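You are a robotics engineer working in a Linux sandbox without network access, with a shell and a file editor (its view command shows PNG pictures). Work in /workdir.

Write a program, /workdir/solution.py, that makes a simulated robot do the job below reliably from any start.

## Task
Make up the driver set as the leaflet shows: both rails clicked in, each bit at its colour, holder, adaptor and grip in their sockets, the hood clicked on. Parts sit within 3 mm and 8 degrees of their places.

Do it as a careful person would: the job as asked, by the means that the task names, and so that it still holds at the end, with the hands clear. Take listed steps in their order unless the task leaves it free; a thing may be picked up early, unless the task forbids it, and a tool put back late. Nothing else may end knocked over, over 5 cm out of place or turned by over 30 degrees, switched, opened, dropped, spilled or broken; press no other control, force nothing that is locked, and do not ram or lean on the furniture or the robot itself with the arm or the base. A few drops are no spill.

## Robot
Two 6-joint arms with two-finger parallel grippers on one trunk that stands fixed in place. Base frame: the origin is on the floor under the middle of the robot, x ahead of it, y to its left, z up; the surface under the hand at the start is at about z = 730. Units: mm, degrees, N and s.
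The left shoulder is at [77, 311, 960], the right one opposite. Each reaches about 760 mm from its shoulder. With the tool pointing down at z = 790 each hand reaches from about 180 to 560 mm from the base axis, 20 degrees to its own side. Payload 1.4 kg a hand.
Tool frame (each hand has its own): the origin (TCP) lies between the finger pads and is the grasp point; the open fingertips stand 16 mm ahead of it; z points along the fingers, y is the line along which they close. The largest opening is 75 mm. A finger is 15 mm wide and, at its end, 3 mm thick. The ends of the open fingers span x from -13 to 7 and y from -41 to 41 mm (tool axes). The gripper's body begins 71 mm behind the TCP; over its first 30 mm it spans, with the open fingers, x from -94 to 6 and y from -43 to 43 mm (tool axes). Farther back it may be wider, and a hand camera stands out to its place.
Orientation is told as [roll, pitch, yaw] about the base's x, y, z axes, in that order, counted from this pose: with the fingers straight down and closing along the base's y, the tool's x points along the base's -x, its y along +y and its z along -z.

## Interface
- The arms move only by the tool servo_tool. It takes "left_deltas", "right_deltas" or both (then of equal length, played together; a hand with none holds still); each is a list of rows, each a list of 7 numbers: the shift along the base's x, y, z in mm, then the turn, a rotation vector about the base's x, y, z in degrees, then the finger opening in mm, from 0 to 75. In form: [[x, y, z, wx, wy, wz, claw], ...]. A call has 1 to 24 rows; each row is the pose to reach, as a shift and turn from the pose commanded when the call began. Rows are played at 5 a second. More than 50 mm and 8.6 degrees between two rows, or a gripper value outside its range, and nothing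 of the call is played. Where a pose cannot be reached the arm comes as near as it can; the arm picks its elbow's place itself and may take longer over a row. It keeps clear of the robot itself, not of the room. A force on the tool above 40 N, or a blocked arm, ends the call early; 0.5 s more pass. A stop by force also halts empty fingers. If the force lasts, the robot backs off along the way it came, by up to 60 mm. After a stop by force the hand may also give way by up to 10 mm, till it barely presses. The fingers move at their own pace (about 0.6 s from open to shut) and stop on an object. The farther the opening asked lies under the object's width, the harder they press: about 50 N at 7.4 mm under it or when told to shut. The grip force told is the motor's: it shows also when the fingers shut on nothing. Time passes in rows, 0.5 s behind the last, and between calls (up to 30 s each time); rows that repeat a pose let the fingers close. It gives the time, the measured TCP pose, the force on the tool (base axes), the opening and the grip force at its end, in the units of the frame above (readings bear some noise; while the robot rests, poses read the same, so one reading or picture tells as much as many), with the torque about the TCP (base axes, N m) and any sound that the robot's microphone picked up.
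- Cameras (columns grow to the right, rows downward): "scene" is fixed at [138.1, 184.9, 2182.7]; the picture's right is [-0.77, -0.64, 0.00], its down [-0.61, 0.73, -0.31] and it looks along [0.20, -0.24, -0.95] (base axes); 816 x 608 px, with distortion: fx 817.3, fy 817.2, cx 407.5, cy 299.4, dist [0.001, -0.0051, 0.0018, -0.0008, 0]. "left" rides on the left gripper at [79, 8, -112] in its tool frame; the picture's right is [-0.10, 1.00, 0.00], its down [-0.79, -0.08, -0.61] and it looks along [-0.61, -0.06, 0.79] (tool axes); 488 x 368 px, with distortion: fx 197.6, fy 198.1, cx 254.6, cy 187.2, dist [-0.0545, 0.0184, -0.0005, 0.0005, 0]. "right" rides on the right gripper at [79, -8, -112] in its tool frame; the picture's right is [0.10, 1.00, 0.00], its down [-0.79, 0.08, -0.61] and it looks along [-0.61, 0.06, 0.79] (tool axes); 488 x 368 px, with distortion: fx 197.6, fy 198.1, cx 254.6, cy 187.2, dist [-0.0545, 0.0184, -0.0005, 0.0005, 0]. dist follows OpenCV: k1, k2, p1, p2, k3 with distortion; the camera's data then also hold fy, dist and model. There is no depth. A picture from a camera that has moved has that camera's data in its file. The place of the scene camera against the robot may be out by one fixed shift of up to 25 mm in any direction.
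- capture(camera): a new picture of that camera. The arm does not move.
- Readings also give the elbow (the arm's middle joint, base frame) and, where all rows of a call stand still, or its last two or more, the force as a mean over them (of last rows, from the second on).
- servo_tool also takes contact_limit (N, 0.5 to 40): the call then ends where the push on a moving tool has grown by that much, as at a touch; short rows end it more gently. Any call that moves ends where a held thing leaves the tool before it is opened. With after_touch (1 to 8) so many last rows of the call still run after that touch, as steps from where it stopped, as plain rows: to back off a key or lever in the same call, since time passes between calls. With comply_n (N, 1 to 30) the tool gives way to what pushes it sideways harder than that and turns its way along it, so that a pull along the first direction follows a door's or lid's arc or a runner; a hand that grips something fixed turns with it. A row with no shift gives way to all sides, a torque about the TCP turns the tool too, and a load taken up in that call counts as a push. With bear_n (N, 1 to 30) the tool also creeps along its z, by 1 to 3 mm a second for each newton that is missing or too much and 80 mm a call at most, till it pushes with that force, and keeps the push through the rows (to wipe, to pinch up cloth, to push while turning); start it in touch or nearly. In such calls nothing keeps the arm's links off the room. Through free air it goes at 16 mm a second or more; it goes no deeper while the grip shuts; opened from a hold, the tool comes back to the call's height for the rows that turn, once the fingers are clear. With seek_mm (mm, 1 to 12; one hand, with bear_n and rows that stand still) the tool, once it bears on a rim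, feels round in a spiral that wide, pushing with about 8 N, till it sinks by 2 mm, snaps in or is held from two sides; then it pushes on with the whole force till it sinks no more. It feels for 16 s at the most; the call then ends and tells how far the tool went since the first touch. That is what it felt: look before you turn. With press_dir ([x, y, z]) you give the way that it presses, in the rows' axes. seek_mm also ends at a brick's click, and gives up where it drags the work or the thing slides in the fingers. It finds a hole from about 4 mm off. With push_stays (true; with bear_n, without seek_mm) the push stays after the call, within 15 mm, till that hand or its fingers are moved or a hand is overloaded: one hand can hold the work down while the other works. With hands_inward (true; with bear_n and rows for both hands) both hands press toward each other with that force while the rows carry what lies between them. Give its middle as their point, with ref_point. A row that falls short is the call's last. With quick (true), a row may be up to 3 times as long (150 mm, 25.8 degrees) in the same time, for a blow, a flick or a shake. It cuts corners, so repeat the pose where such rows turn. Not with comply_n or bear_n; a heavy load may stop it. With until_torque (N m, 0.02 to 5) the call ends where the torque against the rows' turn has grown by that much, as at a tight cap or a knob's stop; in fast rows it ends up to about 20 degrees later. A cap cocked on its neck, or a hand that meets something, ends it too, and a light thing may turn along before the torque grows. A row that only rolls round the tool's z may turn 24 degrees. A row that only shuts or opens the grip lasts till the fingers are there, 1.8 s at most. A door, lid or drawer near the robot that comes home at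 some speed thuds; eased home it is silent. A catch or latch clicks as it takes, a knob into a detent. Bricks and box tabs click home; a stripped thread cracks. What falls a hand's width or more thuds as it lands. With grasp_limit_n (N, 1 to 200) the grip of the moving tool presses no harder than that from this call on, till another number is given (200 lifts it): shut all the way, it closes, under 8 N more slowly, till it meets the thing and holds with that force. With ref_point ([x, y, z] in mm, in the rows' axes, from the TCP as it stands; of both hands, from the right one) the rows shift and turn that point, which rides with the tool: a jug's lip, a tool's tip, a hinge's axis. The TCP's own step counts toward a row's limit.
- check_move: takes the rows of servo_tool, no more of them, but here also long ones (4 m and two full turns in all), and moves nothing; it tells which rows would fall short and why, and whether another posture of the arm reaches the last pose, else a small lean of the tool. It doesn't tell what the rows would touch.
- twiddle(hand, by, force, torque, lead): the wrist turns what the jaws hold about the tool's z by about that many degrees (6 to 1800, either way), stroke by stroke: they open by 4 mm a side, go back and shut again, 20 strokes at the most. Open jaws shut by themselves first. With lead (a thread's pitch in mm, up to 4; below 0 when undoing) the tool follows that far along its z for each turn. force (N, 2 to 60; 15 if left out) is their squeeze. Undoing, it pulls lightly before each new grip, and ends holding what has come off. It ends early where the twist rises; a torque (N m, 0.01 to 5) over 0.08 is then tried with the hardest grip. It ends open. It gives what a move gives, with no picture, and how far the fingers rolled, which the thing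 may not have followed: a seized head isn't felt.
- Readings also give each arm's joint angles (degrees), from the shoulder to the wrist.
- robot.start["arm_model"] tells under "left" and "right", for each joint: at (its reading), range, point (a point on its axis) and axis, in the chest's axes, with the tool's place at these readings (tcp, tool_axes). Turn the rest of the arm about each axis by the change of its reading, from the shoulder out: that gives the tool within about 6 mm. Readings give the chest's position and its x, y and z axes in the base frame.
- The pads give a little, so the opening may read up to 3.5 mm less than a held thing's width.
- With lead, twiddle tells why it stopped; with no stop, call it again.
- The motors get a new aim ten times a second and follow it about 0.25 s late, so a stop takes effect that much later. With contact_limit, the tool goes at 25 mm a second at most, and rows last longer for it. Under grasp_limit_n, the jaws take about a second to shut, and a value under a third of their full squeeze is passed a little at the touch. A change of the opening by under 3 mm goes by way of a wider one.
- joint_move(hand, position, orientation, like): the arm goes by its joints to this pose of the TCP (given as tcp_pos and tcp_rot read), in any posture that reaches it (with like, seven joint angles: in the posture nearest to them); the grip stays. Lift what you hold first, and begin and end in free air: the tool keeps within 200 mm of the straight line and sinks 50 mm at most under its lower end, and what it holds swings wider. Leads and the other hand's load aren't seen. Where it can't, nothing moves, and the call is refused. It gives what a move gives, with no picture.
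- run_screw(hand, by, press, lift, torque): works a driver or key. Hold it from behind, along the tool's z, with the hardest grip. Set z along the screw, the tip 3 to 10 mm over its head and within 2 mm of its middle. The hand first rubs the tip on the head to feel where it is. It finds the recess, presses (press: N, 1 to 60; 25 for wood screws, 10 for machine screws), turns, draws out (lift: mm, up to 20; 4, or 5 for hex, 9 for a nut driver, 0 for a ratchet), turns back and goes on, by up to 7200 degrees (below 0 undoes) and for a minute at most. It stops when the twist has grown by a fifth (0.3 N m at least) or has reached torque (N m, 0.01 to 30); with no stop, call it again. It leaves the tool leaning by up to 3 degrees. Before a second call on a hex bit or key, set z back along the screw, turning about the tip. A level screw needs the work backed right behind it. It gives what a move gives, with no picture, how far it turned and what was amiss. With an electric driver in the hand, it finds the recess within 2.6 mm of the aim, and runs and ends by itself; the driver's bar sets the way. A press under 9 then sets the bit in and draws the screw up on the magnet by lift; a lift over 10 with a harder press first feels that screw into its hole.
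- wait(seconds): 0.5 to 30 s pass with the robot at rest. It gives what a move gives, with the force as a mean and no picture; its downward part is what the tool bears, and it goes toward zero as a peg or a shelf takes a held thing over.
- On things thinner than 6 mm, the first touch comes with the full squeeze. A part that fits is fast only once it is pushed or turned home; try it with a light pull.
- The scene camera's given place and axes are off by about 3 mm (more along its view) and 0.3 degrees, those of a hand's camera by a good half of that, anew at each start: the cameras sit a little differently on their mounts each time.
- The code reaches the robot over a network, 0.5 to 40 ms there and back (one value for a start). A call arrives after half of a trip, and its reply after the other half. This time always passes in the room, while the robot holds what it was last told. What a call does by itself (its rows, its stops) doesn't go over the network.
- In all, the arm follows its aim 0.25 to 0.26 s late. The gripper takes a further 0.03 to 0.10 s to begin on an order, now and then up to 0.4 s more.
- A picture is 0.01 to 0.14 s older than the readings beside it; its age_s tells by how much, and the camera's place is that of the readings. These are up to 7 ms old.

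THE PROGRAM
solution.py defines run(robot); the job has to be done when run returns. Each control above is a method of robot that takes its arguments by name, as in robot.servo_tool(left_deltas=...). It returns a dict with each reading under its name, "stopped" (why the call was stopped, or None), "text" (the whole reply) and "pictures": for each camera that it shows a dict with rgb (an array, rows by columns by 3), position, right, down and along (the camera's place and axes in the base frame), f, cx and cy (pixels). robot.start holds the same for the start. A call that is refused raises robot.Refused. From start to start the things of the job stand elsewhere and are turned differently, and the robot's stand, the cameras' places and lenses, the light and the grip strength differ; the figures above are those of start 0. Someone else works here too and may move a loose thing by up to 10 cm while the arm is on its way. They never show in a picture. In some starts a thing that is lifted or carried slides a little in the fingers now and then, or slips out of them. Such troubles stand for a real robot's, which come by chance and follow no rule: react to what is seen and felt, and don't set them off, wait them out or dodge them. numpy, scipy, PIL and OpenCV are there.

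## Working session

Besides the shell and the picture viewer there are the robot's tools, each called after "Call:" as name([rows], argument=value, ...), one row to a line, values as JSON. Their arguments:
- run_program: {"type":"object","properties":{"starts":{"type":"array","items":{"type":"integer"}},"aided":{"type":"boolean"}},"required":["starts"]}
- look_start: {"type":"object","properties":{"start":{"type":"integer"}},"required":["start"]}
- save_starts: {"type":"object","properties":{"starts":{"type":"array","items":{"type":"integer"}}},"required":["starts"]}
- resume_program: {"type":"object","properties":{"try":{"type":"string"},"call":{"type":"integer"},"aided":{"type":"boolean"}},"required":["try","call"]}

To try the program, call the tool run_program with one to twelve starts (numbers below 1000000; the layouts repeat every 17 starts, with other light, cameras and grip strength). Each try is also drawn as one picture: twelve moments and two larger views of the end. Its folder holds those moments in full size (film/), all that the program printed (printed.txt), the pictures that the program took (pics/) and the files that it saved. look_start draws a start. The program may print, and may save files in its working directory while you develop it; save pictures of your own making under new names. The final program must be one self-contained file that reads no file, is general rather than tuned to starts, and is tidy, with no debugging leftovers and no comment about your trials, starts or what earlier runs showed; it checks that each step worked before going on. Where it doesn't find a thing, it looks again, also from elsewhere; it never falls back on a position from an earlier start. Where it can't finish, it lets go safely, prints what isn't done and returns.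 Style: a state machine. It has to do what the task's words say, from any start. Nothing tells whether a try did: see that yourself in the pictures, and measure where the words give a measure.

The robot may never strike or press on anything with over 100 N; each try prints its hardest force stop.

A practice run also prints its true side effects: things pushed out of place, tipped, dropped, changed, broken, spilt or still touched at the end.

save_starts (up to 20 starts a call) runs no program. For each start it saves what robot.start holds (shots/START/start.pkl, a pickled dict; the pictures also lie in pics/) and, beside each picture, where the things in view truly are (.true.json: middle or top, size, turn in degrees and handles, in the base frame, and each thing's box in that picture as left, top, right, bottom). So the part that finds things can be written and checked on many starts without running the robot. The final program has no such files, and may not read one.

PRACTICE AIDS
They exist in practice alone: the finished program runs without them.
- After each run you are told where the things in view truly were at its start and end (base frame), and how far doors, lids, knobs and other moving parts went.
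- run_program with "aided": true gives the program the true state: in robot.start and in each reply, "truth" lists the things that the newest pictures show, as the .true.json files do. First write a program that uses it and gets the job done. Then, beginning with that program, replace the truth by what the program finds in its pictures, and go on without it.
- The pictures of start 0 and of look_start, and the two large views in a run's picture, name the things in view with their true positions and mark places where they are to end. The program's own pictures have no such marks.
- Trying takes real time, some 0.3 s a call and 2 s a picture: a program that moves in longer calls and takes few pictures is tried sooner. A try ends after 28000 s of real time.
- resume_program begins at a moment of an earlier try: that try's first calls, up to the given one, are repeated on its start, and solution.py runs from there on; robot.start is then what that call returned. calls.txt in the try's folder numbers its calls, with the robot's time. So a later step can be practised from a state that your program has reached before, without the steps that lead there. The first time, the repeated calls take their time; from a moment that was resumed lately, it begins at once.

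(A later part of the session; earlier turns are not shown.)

```bash
cd /workdir; cat src/60_bench.py src/70_plan.py
```

```text
# ---------------------------------------------------------------------------------------------
# The bench: what is known of the things on the table, kept up to date by looking.
# ---------------------------------------------------------------------------------------------

BOARD_TOP = 740.0
CASE_PLAY = np.array([0.15, 0.15, 0.01, 0.01, 0.01, 0.06])      # how far each may have moved since the last look
SEAT_PLAY = np.array([0.3, 0.3, 0.1, 0.1, 0.1, 0.3])
ASKEW_PLAY = np.array([1.0, 1.0, 1.0, 2.0, 2.0, 2.0])


def held_play(arm, down, across, swing):
    """Weights for the pose of a held part, which can slide between the pads and swing about them."""
    fall = -upward(arm.true) @ arm.true[:3, :3]
    lever = np.radians(np.cross(EY, arm.load.anchor[:3, 3] - 8 * EZ))
    ways = np.array([np.r_[fall, 0, 0, 0] * down, np.r_[np.cross(EY, fall), 0, 0, 0] * across, np.r_[lever, EY] * swing])
    return np.linalg.inv(ways.T @ ways + np.diag([0.05, 0.25, 0.05, 0.25, 0.05, 0.25]) ** 2)


class Bench:
    def __init__(self):
        self.parts = set_of_parts()
        self.board, self.case = Body(board_shape(), None), Body(case_shape(), None, CASE_PLAY)
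        self.leaflet = Body(leaflet_shape(), None, used=False)
        self.view = self.ground = self.sought = None

    def locate(self, view):
        """Finds the board, with the case on it, and the leaflet behind it in a view from afar."""
        outline = Body(Shape(self.board.shape.pieces + self.case.shape.pieces[:9]), pose((500, -50, BOARD_TOP)))
        places = lattice(range(380, 620, 6), range(-260, 200, 6), [BOARD_TOP])
        sweep(view, [outline], outline, level_poses(places, range(-4, 5, 2)), 3.0)
        outline.play = np.array([5, 5, 5, 0.1, 0.1, 1])
        search(view, [outline], outline)
        outline.play = np.array([15, 15, 15, 0.3, 0.3, 1])
        fit([view], [outline], (4.0, 2.0, 1.5))
        log("board", outline.frame[:3, 3], outline.match)  #D
        if outline.match < 0.3:
            return False
        level = level_poses([(*outline.frame[:2, 3], BOARD_TOP)], [azimuth(outline.frame[:, 0])])[0]
        view.frame = level @ inverse(outline.frame) @ view.frame
        self.board.frame = self.case.frame = level

        both = [Body(outline.shape, level, used=False), Body(self.leaflet.shape, level @ pose((230, 0, -BOARD_THICK)))]
        places = lattice(range(190, 300, 4), range(-150, 150, 4), [-BOARD_THICK])
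        sweep(view, both, both[1], level @ level_poses(places, range(-10, 11, 2)), 2.0)
        both[1].play = np.array([5, 5, 0.1, 0.1, 3, 2])
        fit([view], both, (4.0, 2.0, 1.5))
        self.leaflet.frame = both[1].frame
        self.ground = Relief(self.board, [self.board, self.case, self.leaflet])
        log("leaflet", step_between(level, self.leaflet.frame), both[1].match)  #D
        return True

    @property
    def top(self):
        return self.board.frame[2, 3]

    def on_board(self, x, y, z=0.0):
        return carry(self.board.frame, (x, y, z))

    def lying(self):
        """The parts whose places are known and that no hand holds."""
        return [part for part in self.parts if part.found and not part.on_hand]

    def relief(self, without=None):
        """All that a hand could run into. A part that went missing may still be where it was."""
        parts = [part for part in self.parts if part.frame is not None and not part.on_hand and part is not without]
        return Relief(self.board, [self.board, self.case, self.leaflet] + parts)

    def seat_of(self, part):
        """Where a part's foot belongs. A bit's seat goes with its rail."""
        seat = self.case.frame @ part.seat
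        if part.rail is not None and part.rail.seated:
            seat = part.rail.frame @ inverse(self.nearest_seat(part.rail, part.rail.frame)) @ seat
        return seat

    def nearest_seat(self, part, frame):
        """The part's seat, turned so that it is most like this pose."""
        seats = self.seat_of(part) @ part.seats()
        return seats[(seats[:, :3, 0] @ frame[:3, 0]).argmax()]

    def bodies(self, arm):
        """The bodies that this hand's camera can meet, each with its play, and the poses that some are tied to."""
        ties = {}
        for part in self.lying():
            part.used = not part.seated or isinstance(part, Block)
            if not part.seated:
                part.play = ASKEW_PLAY if part.askew else part.resting_play(part.frame, 1.0, 2.0)
            elif part.used:
                part.play, ties[part] = SEAT_PLAY, self.nearest_seat(part, part.frame)
            else:
                part.play, part.frame = None, self.seat_of(part)
        held = [] if arm.load is None else [arm.load]
        for part in held:
            part.used, part.play, ties[part] = True, held_play(arm, 0.15, 0.08, 0.1), part.anchor
        opening = max([arm.opening] + [part.breadth(part.frame) for part in held])
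        fingers = Body(finger_shape(opening), np.eye(4), on_hand=True, used=False)
        return [self.board, self.case, self.leaflet, fingers] + self.lying() + held, ties

    def calibrate(self, arm):
        """Finds out from the fingers, open and half shut, how the camera sits on the hand."""
        frame, play = np.eye(4), np.array([1.8, 1.5, 1.8, 0.2, 0.2, 0.2])
        for claw in (20, WIDE_OPEN):
            arm.set_claw(claw)
            view, fingers = arm.picture(), Body(finger_shape(arm.opening), frame, play, on_hand=True)
            view.play = None
            fit([view], [fingers, self.board.backdrop(), self.case.backdrop(), self.leaflet], (4.0, 2.0, 1.5))
            frame, play = fingers.frame, np.linalg.inv(fingers.spread)
        arm.mount, arm.calibrated = inverse(frame) @ arm.mount, True
        log("calib", arm.side, step_between(np.eye(4), frame), fingers.match)  #D

    def look(self, arm, survey=True):
        """Takes a picture and learns from it where the hand is and, in a survey, what has changed."""
        view = self.view = arm.picture()
        bodies, ties = self.bodies(arm)
        placed = self.place(view, bodies, ties)
        shot(arm, view, bodies, placed)  #D
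        if placed:
            arm.learn(view)
        elif self.sought in self.lying() and not self.sought.seated:
            self.sought.play = self.sought.resting_play(self.sought.frame, 3.0, 3.0)
            fit([view.fixed()], [body.backdrop() for body in bodies if body is not self.sought] + [self.sought])
        if arm.load is not None:
            self.follow_slide(view, bodies, arm, 0.1 if survey else 0.2)
        if survey and placed:
            self.take_stock(view, arm)
        return placed

    def place(self, view, bodies, ties):
        """Fits the view, searching ever more widely, till the board and the case are seen where they should be."""
        before, play = {item: item.frame for item in [view] + bodies}, view.play
        unsure = np.trace(np.linalg.inv(play)[:3, :3]) > 12
        for attempt, wider in enumerate((1, 1, 2, 2, 3)):
            if attempt or unsure:
                view.play = play / wider ** 2
                search(view, bodies, view, (6.0, 4.0, 2.5, 1.5) if attempt else (4.0, 2.5, 1.5), attempt)
            view.play = play
            fit([view], bodies, (4.0, 2.0, 1.5), {**before, **ties})
            seen = self.board.seen + self.case.seen
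            view.match = (self.board.seen * self.board.match + self.case.seen * self.case.match) / max(seen, 1e-6)
            view.attempt, view.seen = attempt, seen  #D
            if view.match > 0.46 and seen > 8:
                return True
            for item, frame in before.items():
                item.frame = frame
        return False

    @staticmethod
    def follow_slide(view, bodies, arm, margin):
        """Finds a held part anew if it has slid between the pads: straight down, or a long one also swinging.
        The new pose has to fit better by the margin."""
        part = arm.load
        for spreads, more in (((6, 0.1, 0.1), 0), ((8, 0.2 + part.span / 100, 7), 0.05)):
            trial = Body(part.shape, part.anchor, held_play(arm, *spreads), on_hand=True)
            scene = [body.backdrop() for body in bodies if body is not part] + [trial]
            if part.match < 0.7:
                search(view, scene, trial, (2.5, 1.5))
            fit([view.fixed()], scene, (2.5, 1.5), {trial: part.anchor})
            if trial.match > max(part.match + margin + more, 0.45) and trial.seen * trial.match > part.seen * part.match + 1.5:
                log("slid", part.name, step_between(part.anchor, trial.frame), part.match, trial.match, part.seen, trial.seen)  #D
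                part.frame = part.anchor = trial.frame
                part.seen, part.match = trial.seen, trial.match
            if part.match > 0.75 or isinstance(part, Peg):
                break

    def take_stock(self, view, arm):
        """Looks for the parts that are missing, and anew for those that do not fit where they were."""
        near = [part for part in self.lying() if not part.seated and part.seen > 12
                and length(part.centre - view.camera[:3, 3]) < SIGHT - 30]
        doubted = [part for part in near if part.match < 0.3
                   or (isinstance(part, Block) and part.seen > 60 and (part.match < 0.6 or part is self.sought))]
        missing = doubted + [part for part in self.parts if not part.found]
        for part in doubted:
            log("doubt", part.name, part.seen, part.match)  #D
            part.found = False
        if not missing:
            return
        finder = Finder(view.fixed(), self.bodies(arm)[0], self.ground)
        for part, trial in finder.assign(missing, self.sought):
            moved = np.inf if part.frame is None else length(carry(trial.frame, part.middle) - part.centre)
            if part in doubted and moved > 10 and trial.match < part.match + 0.1:
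                continue
            stayed = moved < 5 and trial.frame[2, 2] * part.frame[2, 2] > 0.9
            if stayed and isinstance(part, Peg):
                trial.frame = pose(trial.frame[:3, 3], part.frame[:3, :3])
            part.keyed = trial.in_hole or (stayed and part.keyed)
            part.frame, part.askew, part.rivals, part.found = trial.frame, trial.askew, trial.rivals, True
            log("found", part.name, carry(inverse(self.board.frame), part.centre), part.frame[2, :3], trial.colour, trial.match, trial.askew, part.keyed)  #D
        for part in doubted:
            if not part.found and part.match > 0.3:
                part.found = all(length(other.centre - part.centre) > 30 for other in self.lying()
                                 if other.name == part.name)

    def check_seats(self, arm, parts):
        """What the last view tells of each of these seated parts that it shows: how plainly its colours are there,
        and by what step it is off its seat."""
        view, bodies, told = self.view.fixed(), self.bodies(arm)[0], {}
        gain = colour_gain(view, bodies)
        for part in parts:
            others = [body.backdrop() for body in bodies if body is not part]
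            trial = Body(part.shape, part.frame, np.array([1, 1, 3, 2, 2, 2]))
            fit([view], others + [trial], (4.0, 2.0, 1.5))
            if trial.seen > 12:
                told[part] = np.r_[presence(view, others, trial, gain), carry(trial.frame, part.middle) - part.centre]
                log("check", part.name, told[part], trial.seen, trial.match)  #D
        return told


# ---------------------------------------------------------------------------------------------
# Planning: which hand takes a part how, and where it is put down if it has to be taken anew.
# ---------------------------------------------------------------------------------------------

PICK_GAP, LEAVE_GAP = 6.5, 3.5              # how far each finger stands off a part
DETOUR, DEAD_END = 6.0, 200.0               # the cost of putting a part down, and of not getting on from there
NEAREST_FLOOR = 290.0                       # nothing is put down nearer to the robot than this

Way = collections.namedtuple("Way", "cost arm grasp release rest")     # rest is None if it ends in the seat


class Planner:
    """Plans for one part among the things as they stand now."""

    def __init__(self, bench, arms, part):
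        self.bench, self.arms, self.part = bench, arms, part
        self.relief = bench.relief(without=part)

    def costs(self, arm, frames, grasps, gap):
        """How awkward it is to hold the part at each frame (rows) by each grasp (columns)."""
        tools = frames[:, None] @ grasps.tools
        out = np.full(tools.shape[:2], np.inf)
        rows, columns = np.nonzero(tools[..., 2, 2] < -0.35)
        tools = tools[rows, columns]
        room = arm.solve(tools)[1] if len(tools) else np.zeros(0)
        rows, columns, tools, room = (values[room > 0] for values in (rows, columns, tools, room))
        lean = np.degrees(np.arctan2(-tools[:, 2, 0], -tools[:, 2, 2]))
        cost = 5 * (1 - room / 42).clip(0) ** 2 + 8 * (1 - room / 13).clip(0) ** 2 + ((lean - 18) / 28) ** 2
        for some in np.array_split(np.arange(len(tools)), len(tools) // 3000 + 1):
            points = hand_at(opened(tools[some], gap), np.minimum(grasps.widths[columns[some]] + 2 * gap, WIDE_OPEN))
            free = ~self.relief.touches(points, HAND_GRADES).any(1)
            some, near = some[free], self.relief.touches(points[free], HAND_GRADES + 1).sum(1)
            out[rows[some], columns[some]] = cost[some] + 0.5 * np.sqrt(near)
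        return out

    def seat_costs(self, arm, grasps):
        """The seats (rows) by each grasp. A foot whose turn is not known needs room to be twisted."""
        seats = self.bench.seat_of(self.part) @ self.part.seats()
        out = np.full((len(seats), len(grasps.rows)), np.inf)
        if grasps.final.any():
            out[:, grasps.final] = self.costs(arm, seats, grasps.only(grasps.final), LEAVE_GAP)
        if self.part.lead_in and not self.part.keyed:
            out = 0.6 * out + 0.4 * np.maximum(np.roll(out, 1, 0), np.roll(out, -1, 0))
        return out

    def floors(self, rest):
        """Level poses on open ground at which the part has room to rest like this."""
        outline = carry(rest, self.part.shape.cloud)[:, :2]
        low, high = outline.min(0) - 8, outline.max(0) + 8
        spots = lattice(range(-170, 171, 34), range(-340, 341, 40), [0])
        spots[spots[:, 0] < BOARD_X[0], 2] = -BOARD_THICK
        frames = self.bench.board.frame @ level_poses(spots, range(0, 360, 30))
        patch = lattice(*(np.linspace(a, b, int((b - a) / 5) + 2) for a, b in zip(low, high)), [0])
        rise = self.relief.under(carry_each(frames, patch)) - frames[:, 2:3, 3]
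        frames = frames[(np.abs(rise) < 1).all(1) & (frames[:, 0, 3] > NEAREST_FLOOR)]
        central = self.bench.on_board(0, 0) * (0.8, 0.5, 1)
        return frames[np.argsort(np.linalg.norm(frames[:, :3, 3] - central, axis=1), kind="stable")[:420]]

    def detours(self, firsts, stages, regrasps):
        """Poses to let the part go at, how it rests then, and for each arm's grasps the cost of all that follows."""
        floors = [self.floors(rest) for rest, _ in stages]
        rests, releases = (np.concatenate([floor @ stage[k] for floor, stage in zip(floors, stages)]) for k in (0, 1))
        releases = shifted(releases, EZ)
        extra = DETOUR + 4 * np.abs(rests - releases)[:, :3, :3].max((1, 2))
        plain = self.part.grasps.only(self.part.grasps.plain)
        takes = {arm: self.costs(arm, rests, plain, PICK_GAP) + plain.costs for arm in self.arms}
        puts = {arm: self.costs(arm, releases, plain, LEAVE_GAP) for arm in self.arms if regrasps > 1}
        ahead = {arm: self.seat_costs(arm, plain).min(0) for arm in self.arms}
        for _ in range(regrasps):
            left = extra + np.min([(takes[arm] + ahead[arm]).min(1, initial=DEAD_END) for arm in self.arms], axis=0)
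            ahead = {arm: np.minimum(ahead[arm], (puts[arm] + left[:, None]).min(0)) for arm in puts}
        return releases, rests, {arm: self.costs(arm, releases, grasps, LEAVE_GAP) + left[:, None]
                                 for arm, grasps in firsts.items()}

    def best_way(self, firsts, spent, stages):
        """The cheapest way into the seat that begins with one of these grasps."""
        best, level = None, [stage for stage in stages if stage[0][2, 2] > 0.9] or stages
        for regrasps, good_enough in ((0, DETOUR + 5), (1, 2 * DETOUR + 14), (3, 0)):
            if regrasps:
                releases, rests, tables = self.detours(firsts, level if regrasps == 1 else stages, regrasps)
            else:
                releases = self.bench.seat_of(self.part) @ self.part.seats()
                rests, tables = [None] * len(releases), {arm: self.seat_costs(arm, firsts[arm]) for arm in firsts}
            for arm, table in tables.items():
                total = table + spent[arm]
                if total.min(initial=np.inf) < (best.cost if best else np.inf):
                    row, column = np.unravel_index(total.argmin(), total.shape)
                    best = Way(total.min(), arm, column, releases[row], rests[row])
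            if best and best.cost < good_enough:
                break
        return best

    def pick(self):
        """The arm and the grasp with which to take the part from where it rests, if there are any."""
        grasps, choices, firsts, spent = self.part.grasps, {}, {}, {}
        for arm in self.arms:
            cost = self.costs(arm, self.part.frame[None], grasps, PICK_GAP)[0] + grasps.costs + arm.parked * 0.7
            for side, tool in self.part.misses:
                cost += 3 * (side == arm.side) * (np.abs(grasps.tools - tool)[:, :3, :3].max((1, 2)) < 0.25)
            chosen = np.isfinite(cost) & (np.argsort(np.argsort(cost)) < 200)
            if chosen.any():
                choices[arm], spent[arm] = grasps.only(chosen).rows, cost[chosen]
                firsts[arm] = Grasps(self.part.held_by(row[0], row[3]) for row in choices[arm])
        way = self.best_way(firsts, spent, self.part.stages()) if firsts else None
        self.way = way  #D
        return way and (way.arm, choices[way.arm][way.grasp])

    def delivery(self, arm, final):
        """Where to take the part that this arm holds. If all else fails, it is laid down as it hangs."""
        part, hanging = self.part, pose(axes=(arm.true @ self.part.frame)[:3, :3])
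        firsts = {arm: Grasps([(inverse(part.frame), part.breadth(part.frame), 0.0, final, False)])}
        hand = hand_at(hanging @ firsts[arm].tools, [arm.opening + 2 * LEAVE_GAP])[0] - 4 * EZ
        hanging[2, 3] = -np.vstack([hand, carry(hanging, part.shape.cloud)])[:, 2].min()
        return (self.best_way(firsts, {arm: 0.0}, part.stages())
                or self.best_way(firsts, {arm: 0.0}, [(hanging, hanging)]))

    def twists(self, arm):
        """Steps by which the held part can be twisted in its hole: first the way with more room, then back."""
        frame, angles = arm.true @ self.part.frame, np.arange(8, 57, 8)
        grasp = Grasps([(inverse(self.part.frame), self.part.width, 0.0, True, False)])
        rooms = []
        for sense in (1, -1):
            frames = frame @ level_poses([(0, 0, 0)], sense * angles)
            rooms.append((int(np.cumprod(np.isfinite(self.costs(arm, frames, grasp, 0.0)[:, 0])).sum()), sense))
        (less, _), (more, sense) = sorted(rooms)
        return [8 * sense] * more + [-8 * sense] * (more + min(less, 7 - more))
```

```bash
cd /workdir; cat src/80_hands.py src/90_job.py
```

```text
# ---------------------------------------------------------------------------------------------
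# Moves over the bench. One hand works at a time; the other waits at its own side.
# ---------------------------------------------------------------------------------------------

LEVEL = 80.0                                # over the board: higher than any part stands
RUN_IN = 18.0                               # the last stretch to a grasp, which runs between the pads


class Hands:
    def __init__(self, robot, bench):
        self.bench = bench
        self.arms = [Arm(robot, "left"), Arm(robot, "right")]

    def lack(self, arm, tools):
        """How much higher the hand would have to be at each pose to pass over everything with its load."""
        points = hand_at(tools, [WIDE_OPEN if arm.load is None else arm.opening])
        if arm.load is not None:
            points = np.concatenate([points, carry_each(tools @ arm.load.frame, arm.load.shape.cloud)], axis=1)
        ground = self.bench.ground
        floor = np.maximum(ground.grades[(3, *ground.cells(points))], self.bench.top + LEVEL)
        return (floor - points[..., 2]).max(1).clip(0)

    def way_out(self, arm, tool):
        """The poses by which a hand leaves this one for free air, if it isn't there yet."""
        if self.lack(arm, tool[None])[0] < 8:
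            return [tool]
        clear = shifted(tool, RUN_IN * (upward(tool) if arm.load is None else EZ))
        return [clear, shifted(clear, EZ * self.lack(arm, clear[None])[0])]

    def rise(self, arm):
        way = self.way_out(arm, arm.true)
        if len(way) > 1:
            arm.move(way, RISING)

    def descend(self, arm, tool):
        clear, over = (self.way_out(arm, tool) * 2)[:2]
        arm.move([shifted(clear, EZ * max(over[2, 3] - clear[2, 3] - 14, 0)), clear, tool], SINKING)

    def travel(self, arm, tool, claw=None):
        """Takes a hand through free air to above this pose."""
        for other in self.arms:
            if other is not arm:
                self.park(other)
        self.cross(arm, self.way_out(arm, tool)[-1], claw)

    def cross(self, arm, goal, claw):
        self.rise(arm)
        first, last = arm.solve(np.array([arm.true, goal]))[0]
        between = np.linspace(first, last, int(np.abs(last - first).max() / 10) + 3)
        frames = shifted(arm.chain.forward(between), arm.sag.shift)
        lack = self.lack(arm, frames)
        lack = np.maximum(lack[1:-1], 0.6 * np.maximum(lack[2:], lack[:-2]))
        arm.move(list(shifted(frames[1:-1], np.outer(lack, EZ))) + [goal], CROSSING, claw)

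    def park(self, arm):
        if not arm.parked:
            heading = np.copysign(30, arm.chain.shoulder[1])
            place = arm.chain.shoulder * (1, 1, 0) + turn(EZ * heading) @ (270, 0, self.bench.top + 210)
            self.cross(arm, pose(place, tool_axes(heading, 0)), None if arm.load else WIDE_OPEN)
            arm.parked = True

    def look_at(self, point, height=105.0, roll=0.0):
        """Looks at a point with the hand that does so best, from as steep as can be. Tells which it was."""
        options = []
        for arm, lean, beyond in itertools.product(self.arms, (12, 22, 32, 42), (25, -15, -60, -110)):
            heading = azimuth(point - arm.chain.shoulder)
            axes = tool_axes(heading, lean, roll)
            tool = pose(point + axes[:, 2] * height / axes[2, 2] + turn(EZ * heading) @ EX * beyond, axes)
            cost = lean - 0.4 * beyond + 6 * arm.parked + length(point - arm.chain.shoulder) / 15
            options.append((cost + 20 * max(25 - arm.solve(self.way_out(arm, tool)[-1])[1], 0), arm, tool))
        _, arm, tool = min(options, key=lambda option: option[0])
        self.travel(arm, tool, WIDE_OPEN)
        if not arm.calibrated:
            self.bench.calibrate(arm)
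        return arm if self.bench.look(arm) else None

    def align(self, arm, goal, point, weights, near, looks):
        """Looks and trims till a point of the tool is where the goal has it. Tells how far off it may still be."""
        for _ in range(looks):
            self.bench.look(arm, survey=False)
            tip, wish = carry(arm.true, point), step_between(arm.true, goal())
            wish[:3] = carry(goal(), point) - tip
            log("  align", wish, length(weights @ wish))  #D
            left = arm.trim(tip, wish, weights, near)
            if length(weights @ wish) < 5 * near:
                break
        return left


# ---------------------------------------------------------------------------------------------
# The job, as a state machine: each state is a method that returns the next state.
# ---------------------------------------------------------------------------------------------

State = enum.Enum("State", "LOCATE CHOOSE SURVEY FIND APPROACH GRASP CARRY LINE_UP SLIP_IN CLICK_IN BACK_OFF "
                           "SET_DOWN LET_GO RECOVER INSPECT FINISH DONE")

SURVEY = [(10, 230), (140, 80), (140, -100), (-20, -140), (110, -290), (-60, -320)]     # points on the board
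TOUR = [(x, y) for x in (-140, 10, 160) for y in range(-420, 421, 140)]
GRASP_WEIGHTS = np.diag([0.7, 0.7, 0.7, 0.25, 0.25, 0.15])                  # how much each kind of error matters
HOVER = 3.0                                                                 # over a rim, while lining up
PROBES = [(0, 0), (0, 0), (1.4, 0), (-1.4, 0), (0, 1.2), (0, -1.2), (2.8, 0), (-2.8, 0)]    # along the pads, across
MOST_TRIES, MOST_STATES = 16, 450
GRACE = 20                                  # states for putting a part down and getting clear, when giving up
PRESENT, SEATED = 0.2, 2.8                  # how plainly a part has to show in its seat, and how near to it


class Job:
    def __init__(self, robot):
        self.robot, self.bench = robot, Bench()
        self.hands = Hands(robot, self.bench)
        self.parts, self.hood = self.bench.parts, self.bench.parts[-1]
        self.part = self.arm = self.grasp_row = self.way = None
        self.final = self.inspected = self.in_seat = False
        self.probe = self.states = 0
        self.sights = collections.deque()   # what is still to be looked at: point, height, roll

    def run(self):
        state, grace = State.LOCATE, GRACE
        while state is not State.DONE and grace > 0:
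            self.states += 1
            grace -= self.giving_up
            log(state.name, self.part and self.part.name, self.arm and self.arm.side)  #D
            try:
                state = getattr(self, state.name.lower())()
            except (Setback, self.robot.Refused) as trouble:
                log("SETBACK", trouble)  #D
                state = State.RECOVER
            if halt(): break  #D
        undone = [part.name for part in self.parts if not part.seated]
        print("Not in place: " + ", ".join(undone) if undone else "The set is made up.")

    @property
    def giving_up(self):
        return self.states > MOST_STATES or any(part.tries > MOST_TRIES and not part.seated for part in self.parts)

    def planner(self):
        return Planner(self.bench, self.hands.arms, self.part)

    def locate(self):
        """Finds the board from afar, by whichever camera shows it."""
        for camera in ("scene", "left", "right") * 2:
            if self.bench.locate(View(self.robot.capture(camera=camera)["pictures"][camera])):
                self.sights.extend((self.bench.on_board(x, y), 105, 0) for x, y in SURVEY)
                return State.CHOOSE
        return State.DONE

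    def choose(self):
        """Takes up the next part in the leaflet's order, once it is known where everything is."""
        waiting = [part for part in self.parts if not part.seated]
        if not waiting or self.giving_up:
            return State.FINISH
        if self.sights:
            return State.SURVEY
        lost = [part for part in waiting if not part.found and not part.searches]
        self.part = self.bench.sought = (lost + waiting)[0]
        if not self.part.found:
            return State.FIND
        return State.INSPECT if self.part is self.hood and not self.inspected else State.APPROACH

    def survey(self):
        """Looks at the next stretch of the bench from near by."""
        self.hands.look_at(*self.sights.popleft())
        if self.part is not None and self.part.found:
            self.sights.clear()
            self.part.searches = 0
        return State.CHOOSE

    def find(self):
        """Plans a search for the part: where it was last, around there, and then all over the table."""
        part, bench = self.part, self.bench
        last = part.lost_at if part.frame is None else part.centre
        points = [bench.on_board(x, y) for x, y in SURVEY + TOUR]
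        if last is not None:
            last = np.r_[last[:2], bench.top]
            points = [last + turn(EZ * 90 * k) @ (55, 55, 0) * (k > 0) for k in range(5)] + sorted(
                points[len(SURVEY):], key=lambda point: length(point - last))
        height, roll = ((100, 15), (125, -30), (95, 45))[part.searches % 3]
        self.sights.extend((point, height, roll) for point in points)
        part.tries, part.searches = part.tries + 1 + 4 * (part.searches > 0), part.searches + 1
        return State.SURVEY

    def approach(self):
        """Brings a hand over the part and makes sure that it is still there and can be taken as planned."""
        part = self.part
        part.tries += 1
        choice = self.planner().pick()
        if choice is None:
            part.found = False
            return State.CHOOSE
        self.arm, self.grasp_row = choice
        tool, width, _, self.final, _ = self.grasp_row
        planned = part.frame
        log("  pick", self.arm.side, describe(part.frame @ tool), self.final, self.arm.solve(part.frame @ tool)[1])  #D
        self.hands.travel(self.arm, opened(planned @ tool, PICK_GAP), width + 2 * PICK_GAP)
        self.bench.look(self.arm)
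        if not part.found or length(step_between(planned, part.frame)) > 14:
            return State.CHOOSE
        lifted = shifted(part.frame, EZ)[None]
        free = np.isfinite(self.planner().costs(self.arm, lifted, Grasps([self.grasp_row]), PICK_GAP)).all()
        return State.GRASP if free else State.CHOOSE

    def grasp(self):
        """Shuts the jaws on the part and lifts it. A finger that has to reach the floor feels for it."""
        arm, part, (tool, width, *_) = self.arm, self.part, self.grasp_row
        part.misses.append((arm.side, tool))

        def goal():
            return opened(part.frame @ tool, PICK_GAP)

        self.hands.descend(arm, goal())
        if self.hands.align(arm, goal, np.zeros(3), GRASP_WEIGHTS, 0.5, 3) > 3:
            raise Setback("the hand did not get to the part")
        points = hand_at(goal()[None], [arm.claw])[0]
        push = 1.5 * ((points[:, 2] - self.bench.ground.under(points)).min() < 1.5)
        closing = step_between(goal(), part.frame @ tool)
        if push:
            arm.press(arm.true[:3, 3], np.r_[-0.25 * closing[:2], -1.5, 0, 0, 0], push)
        if length(closing) > 2:
            arm.press(arm.true[:3, 3], closing, push, width)
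        arm.set_claw(0)
        part.frame = part.anchor = part.squared(inverse(arm.true) @ part.frame)
        part.set_held(True)
        part.askew, arm.load, self.probe = False, part, 0
        log("  shut", arm.opening, part.frame[:3, 3])  #D
        self.check_load()
        self.hands.rise(arm)
        self.check_load()
        self.bench.look(arm)
        part.misses.pop()
        return State.CARRY

    def check_load(self):
        arm, part = self.arm, self.arm.load
        if arm.opening < part.breadth(part.frame) - 6:
            part.lost_at, part.frame, arm.load = arm.true[:3, 3], None, None
            part.found = part.keyed = False
            part.set_held(False)
            raise Setback("the jaws are empty")

    def carry(self):
        """Takes the part over its seat, or over a place where it can be taken anew."""
        arm, part = self.arm, self.part
        self.way = self.planner().delivery(arm, self.final and not self.giving_up)
        if self.way is None:
            raise Setback("there is no room for the part")
        planned = part.frame
        log("  way", self.way.cost, "seat" if self.way.rest is None else carry(inverse(self.bench.board.frame), self.way.rest[:3, 3]), describe(self.way.release @ inverse(planned)), arm.solve(self.way.release @ inverse(planned))[1])  #D
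        self.hands.travel(arm, self.way.release @ inverse(planned))
        self.check_load()
        placed = self.bench.look(arm)
        if length(step_between(planned, part.frame)) > 3.5:
            return State.CARRY
        if self.way.rest is not None:
            return State.SET_DOWN
        if not placed:
            raise Setback("the picture does not show the case")
        self.hands.descend(arm, self.over_rim(HOVER + 1))
        return State.LINE_UP

    def seat(self):
        """Where the held part is aimed: at its seat, or a little beside it once it has missed."""
        along, across = PROBES[self.probe]
        heading = turn(EZ * azimuth(self.arm.true[:, 1]))
        return shifted(self.bench.nearest_seat(self.part, self.way.release), heading @ (across, along, 0))

    def to_go(self):
        """The step from where the held part is to its seat."""
        return step_between(self.arm.true @ self.part.frame, self.seat())

    def slant(self):
        """The way up from the seat along the arc on which the shoulder lowers the part, for each mm of height."""
        swing = self.arm.swing(self.seat()[:3, 3])
        return swing / swing[2]

    def over_rim(self, height=HOVER):
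        return shifted(self.seat(), EZ * self.part.entry + self.slant() * height) @ inverse(self.part.frame)

    def line_up(self):
        """Brings the part's foot just over the rim of its place and dips it in."""
        arm, part = self.arm, self.part
        weights = np.diag(part.weights)
        weights[:2, 2] = -part.weights[:2] * self.slant()[:2]
        if self.hands.align(arm, self.over_rim, part.frame[:3, 3], weights, 0.22, 3) > 2.5:
            raise Setback("the part did not get over its place")
        arm.heard = ""
        arm.dip(self.seat()[:3, 3], -self.to_go()[2] - part.entry + 2.5)
        log("  dip ->", -self.to_go())  #D
        return State.SLIP_IN if isinstance(part, Peg) else State.CLICK_IN

    def push(self, down, force, twist=0.0):
        """Pushes the held part down its seat's axis and tells how high over the seat it is then."""
        arm, part, step = self.arm, self.part, self.to_go().clip(-0.8, 0.8)
        step[2], step[5] = -down, step[5] if isinstance(part, Block) else twist
        arm.press((arm.true @ part.frame)[:3, 3], step, force)
        self.check_load()
        self.bench.look(arm, survey=False)
        log("  push", down, force, twist, "->", -self.to_go(), arm.force, arm.heard)  #D
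        return -self.to_go()[2]

    def slip_in(self):
        """Lets a round part into its hole; a six-sided foot that sticks at the start is twisted till it drops."""
        part = self.part
        height = self.push(5, 2)
        twists = self.planner().twists(self.arm) if part.lead_in else []
        while part.entry - 1 > height > part.entry / 2:
            before, height = height, self.push(min(height, 6), 3)
            while height > max(before - 2.5, part.entry / 2):
                if not twists:
                    return State.BACK_OFF
                height = self.push(2, 3, twists.pop(0))
        if height > part.entry / 2:
            return State.BACK_OFF
        for force in (3, 6):
            if height > 1.5:
                height = self.push(height + 0.5, force)
        self.in_seat = True
        return State.LET_GO

    def click_in(self):
        """Presses a rail or the hood ever harder till it clicks, rocking it if it doesn't."""
        arm, part = self.arm, self.part
        height = self.push(-self.to_go()[2] + 0.5, 2)
        if height > 3.5 and "snap" not in arm.heard:
            height = self.push(2, 3)
        for force, along in ((6, 0), (10, 0), (15, 0), (21, 0), (27, 0), (20, 0.15), (20, -0.15), (30, 0)):
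            if "snap" in arm.heard or height > 3.5:
                break
            arm.press(carry(arm.true @ part.frame, (along * part.size[0], 0, 0)), np.zeros(6), force)
            log("  press", force, along, arm.force, arm.heard)  #D
        self.in_seat = "snap" in arm.heard
        return State.LET_GO if self.in_seat else State.BACK_OFF

    def back_off(self):
        """Lifts a part that did not go in, to try a little beside. When all of that fails it is taken anew."""
        arm = self.arm
        arm.relax()
        arm.move([shifted(arm.true, EZ * max(self.to_go()[2] + self.part.entry + HOVER + 1, 3))], CREEPING)
        self.check_load()
        self.probe = (self.probe + 1) % len(PROBES)
        if not self.probe:
            self.final = False
            raise Setback("the part does not go in")
        return State.LINE_UP

    def set_down(self):
        """Stands the part on open ground, from where it is taken anew."""
        arm, part = self.arm, self.part

        def goal():
            return shifted(self.way.release, 1.5 * EZ) @ inverse(part.frame)

        self.hands.descend(arm, goal())
        self.hands.align(arm, goal, part.frame[:3, 3], np.diag([0.2, 0.2, 0.3, 0.6, 0.6, 0.1]), 0.4, 2)
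        low = carry(arm.true @ part.frame, part.shape.cloud)[:, 2].min() - self.bench.ground.under(self.way.rest[:3, 3])
        arm.press(arm.true[:3, 3], (0, 0, -low - 0.5, 0, 0, 0), 1)
        return State.LET_GO

    def let_go(self):
        """Opens the jaws, draws the hand back and looks whether the part has stayed."""
        arm, part = self.arm, self.part
        arm.relax()
        frame, claw = arm.true @ part.frame, part.breadth(part.frame) + 2 * LEAVE_GAP
        part.seated = part.found = self.in_seat
        part.frame = frame if part.seated else pose(np.r_[frame[:2, 3], self.way.rest[2, 3]], self.way.rest[:3, :3])
        part.set_held(False)
        part.misses, part.rivals, arm.load, self.in_seat = [], [(part.frame, False, 0)], None, False
        arm.set_claw(claw)
        self.hands.rise(arm)
        if self.bench.look(arm) and part.seated and isinstance(part, Peg):
            for told in self.bench.check_seats(arm, [part]).values():
                if told[0] < PRESENT or length(told[1:]) > SEATED:
                    return State.INSPECT
        return State.CHOOSE

    def recover(self):
        """Gets the hands back into free air after a setback, and finds out whether the part is still held."""
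        if self.part is not None and not self.sights:
            self.part.tries += 1
        for arm in self.hands.arms:
            if arm.adrift:
                arm.reset_aim(shifted(arm.true, 3 * EZ))
            if arm.load is not None:
                arm.set_claw(0)
                self.check_load()
            elif not arm.parked and self.part is not None:
                arm.set_claw(max(arm.claw, self.part.width + 2 * LEAVE_GAP))
            self.hands.rise(arm)
        if self.arm is None or self.arm.load is None:
            return State.CHOOSE
        self.final = self.final and self.part.tries % 4 != 0
        self.bench.look(self.arm)
        return State.CARRY

    def inspect(self):
        """Looks the set over from three places. What is missing or stands proud has to be done again."""
        pegs = [part for part in self.parts if isinstance(part, Peg)]
        verdicts = collections.defaultdict(list)
        for y in (60, 0, -60):
            arm = self.hands.look_at(self.bench.on_board(0, y), 95)
            for part, told in self.bench.check_seats(arm, [peg for peg in pegs if peg.seated]).items() if arm else []:
                verdicts[part].append(told)
        for part, told in verdicts.items():
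            shows, *off = np.median(told, axis=0)
            part.found = shows > PRESENT
            part.seated = part.found and length(off) < SEATED
            part.frame = shifted(part.frame, off)
        self.inspected = all(part.seated for part in pegs)
        return State.CHOOSE

    def finish(self):
        """Leaves both hands empty and clear of the bench."""
        for arm in self.hands.arms:
            self.hands.park(arm)
        return State.DONE


def run(robot):
    robot = wrap(robot)  #D
    Job(robot).run()
    finish()  #D
def describe(T): return "l%d t%d" % (np.degrees(np.arctan2(-T[2, 0], -T[2, 2])), np.degrees(np.arcsin(T[2, 1])))  #D
```

```bash
cd /workdir/dev; cat ed.py hooks.py show.sh t41.py t40.py t19.py t16.py
```

```text
def edit(p,*pairs):
    p='/workdir/src/'+p;s=open(p).read()
    for a,b in pairs:
        if isinstance(a,tuple):
            i=s.index(a[0]);j=s.index(a[1],i) if a[1] else len(s);s=s[:i]+b+s[j:]
        else:
            assert s.count(a)==1,(p,a,s.count(a));s=s.replace(a,b)
    open(p,'w').write(s)
import pickle,os,time,numpy as np
from rig import Rig,Replay
S=dict(out=None,rig=None,shots=None,t0=time.time(),quiet=False)
def fmt(a):
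    if isinstance(a,np.ndarray): return '['+' '.join('%.1f'%x if abs(x)>=1.5 else '%.2f'%x for x in a.ravel())+']'
    if isinstance(a,(float,np.floating)): return '%.2f'%a
    return str(a)
LIMIT=eval(open('/workdir/dev/limit.txt').read())
def halt():
    if S['out'] is None: return False
    r=S['rig'];return S.get('setbacks',0)>=LIMIT['setbacks'] or r.n>LIMIT['calls'] or time.time()-S['t0']>LIMIT['real'] or os.path.exists('/workdir/STOP')
def log(*a):
    if a and a[0]=='SETBACK': S['setbacks']=S.get('setbacks',0)+1
    if S['quiet']: return
    r=S['rig'];line=('%d '%r.n if r else '')+' '.join(fmt(x) for x in a)
    if S['out']: print(line,file=S['out'],flush=True)
    else: print(line)
def wrap(robot):
    if isinstance(robot,Replay): S['rig']=robot;return robot
    S['rig']=Rig(robot);S['out']=open('out.txt','w');S['shots']=open('shots.pkl','wb');return S['rig']
def shot(arm,view,bodies,placed):
    if S['out'] or S.get('verbose'): log('  look',arm.side[0],'LOST' if not placed else '','m',view.match,'n',int(view.seen),'a',view.attempt,('held %.2f'%arm.load.match) if arm.load is not None else '',truth(arm,view,bodies))
    if S['shots']:
        pickle.dump(dict(n=S['rig'].n,side=arm.side,frame=view.frame,mount=view.mount,opening=arm.opening,placed=placed,prior=arm.true,fixed=[b.frame for b in bodies[:3]],parts=[(b.name,b.frame,b.on_hand,b.used,b.seen,b.match) for b in bodies[4:]]),S['shots']);S['shots'].flush()
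def finish(): log('END cpu %.0f real %.0f'%(time.process_time(),time.time()-S['t0']))

TN={'rail':'bit rail','holder':'silver bit holder','adaptor':'gold socket adaptor','grip':'stubby grip','hood':'clear hood'}
def truth(arm,view,bodies):
    T=getattr(S['rig'],'last',{}).get('truth') or [];p=arm.load
    for t in T:
        if t['name']=='driver set board': S['board']=np.array(t['centre'])-(40,0,2)
    if p is None or 'board' not in S: return ''
    f=view.frame@p.frame;c=f[:3,:3]@p.middle+f[:3,3]-bodies[0].frame[:3,3];c=bodies[0].frame[:3,:3].T@c+S['board']
    E=[(np.array(t['centre'])-c,t) for t in T if t['name']==TN.get(p.name,p.name.replace(' bit',' collar bit'))]
    if not E: return ''
    e,t=min(E,key=lambda x:np.linalg.norm(x[0]));return 'TRUE-EST '+fmt(e)+' tilt %s/%.0f'%(t.get('tilt',0),np.degrees(np.arccos(min(f[2,2],1))))
#!/bin/bash
# show.sh RUN from to : compact log
awk -v a=$2 -v b=$3 '$1>=a && $1<=b' /workdir/runs/$1/out.txt | grep -v -E 'CHOOSE|look . +m (0.[6-9].|1.00) n [0-9]* a 0 +$' | sed -E 's/  +/ /g; s/([ [-])0\.([0-9])/\1.\2/g; s/ a 0//; s/TRUE-EST/TE/' | cut -c1-140
# replay a run and show the finder's trials at given calls
from lib import *
import hooks
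from rig import Replay,Halt
R=Replay(sys.argv[1]);ns=eval(sys.argv[2]);hooks.S['quiet']=True
st=Finder.settle
def spy(self,part,start,*a,**k):
    t=st(self,part,start,*a,**k);bo=lambda f:carry(inverse(self.bodies[0].frame),carry(f,part.middle)).round()
    if R.n in ns and t.match>.25 and t.merit>.5: print(R.n,part.name,bo(start),'->',bo(t.frame),t.frame[:3,2].round(1),'c%.2f m%.2f merit%.2f rank%.2f n%d thr%.2f s%.2f'%(t.colour,t.match,t.merit,t.rank,t.seen,t.through,t.sight),'A'*t.askew,'among'*int(t.among),t.credible)
    if R.n>max(ns): sys.exit()
    return t
Finder.settle=spy
try: run(R)
except Halt as e: print(e)
# all trials of given parts in a look
from ds import *
run,n,names=sys.argv[1],int(sys.argv[2]),sys.argv[3].split(',')
for s,v,B,K,T in looks(run,[n]):
    K=[k for k,q in zip(K,s['parts']) if q[0] not in names]
    F=Finder(v,B+K,Relief(B[0],B[:3]));st=F.settle;ims=[]
    def spy(part,start,*a,**k):
        t=st(part,start,*a,**k);bo=lambda f:carry(inverse(B[0].frame),carry(f,part.middle)).round()
        if t.match>.35 and t.merit>.5: print(part.name,bo(start),'->',bo(t.frame),t.frame[:3,2].round(1),'c%.2f m%.2f merit%.2f rank%.2f n%d thr%.2f'%(t.colour,t.match,t.merit,t.rank,t.seen,t.through),'A'*t.askew,'among'*int(t.among),t.credible)
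        return t
    F.settle=spy;P=[q for q in set_of_parts() if q.name in names]
    for q,t in F.assign(P,P[0]): print('GOT',q.name,carry(inverse(B[0].frame),t.centre))
from ds import *
rows=[];t0=time.time();N=0
for run in eval(sys.argv[1]):
    for s,v,B,K,T in looks(run):
        F=Finder(v,B,Relief(B[0],B[:3]));op=F.open.copy();P=set_of_parts();got=[];N+=1
        for p,t in F.assign(P):
            c=carry(t.frame,p.middle);E=[(length(c-carry(f,p.middle)),k) for k,(n,f,_) in enumerate(T) if n==p.name];e,k=min(E)
            up=T[k][2].get('tilt',0);ang=angle_between(t.frame[:3,2],EZ)
            if e<8: got.append(k)
            rows.append(dict(run=run,n=s['n'],name=p.name,e=e,ang=abs(ang-up),colour=t.colour,match=t.match,seen=t.seen,sight=t.sight,d=length(c-v.camera[:3,3]),askew=t.askew,frame=t.frame,through=t.through,hole=t.in_hole,px=v.project(c),up=t.frame[2,2]))
        for k,(n,f,_) in enumerate(T):
            c=carry(f,PARTS[n].middle);px=v.project(carry(f,PARTS[n].shape.cloud))
            if k not in got and v.inside(px).all() and op[tuple(px.T[::-1].astype(int))].mean()>.85 and length(c-v.camera[:3,3])<295: rows.append(dict(run=run,n=s['n'],name=n,e=None,d=length(c-v.camera[:3,3])))
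pickle.dump(rows,open(f'/workdir/v/det{sys.argv[2]}.pkl','wb'));print((time.time()-t0)/N)
from lib import *
rows=sum([pickle.load(open(f'/workdir/v/det{k}.pkl','rb')) for k in(0,1)],[])
f=lambda r:'%d/%d/t%d/n%d/d%d%s%s%s'%(100*r['colour'],100*r['match'],100*r['through'],r['seen'],r['d'],'A'*int(r['askew']),'H'*int(r['hole']),'L'*int(r['up']<.7))
m=lambda r:r['match']+.5*min(r['colour'],1)
for n in dict.fromkeys(sorted(r['name'] for r in rows)):
    R=[r for r in rows if r['name']==n];g=[r for r in R if r['e'] is not None and r['e']<8 and r['ang']<30];b=[r for r in R if r['e'] is not None and not(r['e']<8 and r['ang']<30)]
    print(n,'hit',len(g),'e%.1f/%.1f'%(np.median([r['e'] for r in g]),max(r['e'] for r in g)) if g else '','missed',[r['run'][9:]+':%d'%r['n'] for r in R if r['e'] is None][:8],'worst',*[f(r) for r in sorted(g,key=m)[:4]],'\n     FALSE',len(b),*[f(r)+'(%s:%d e%d)'%(r['run'][9:],r['n'],r['e']) for r in sorted(b,key=m)[::-1][:4]])
```

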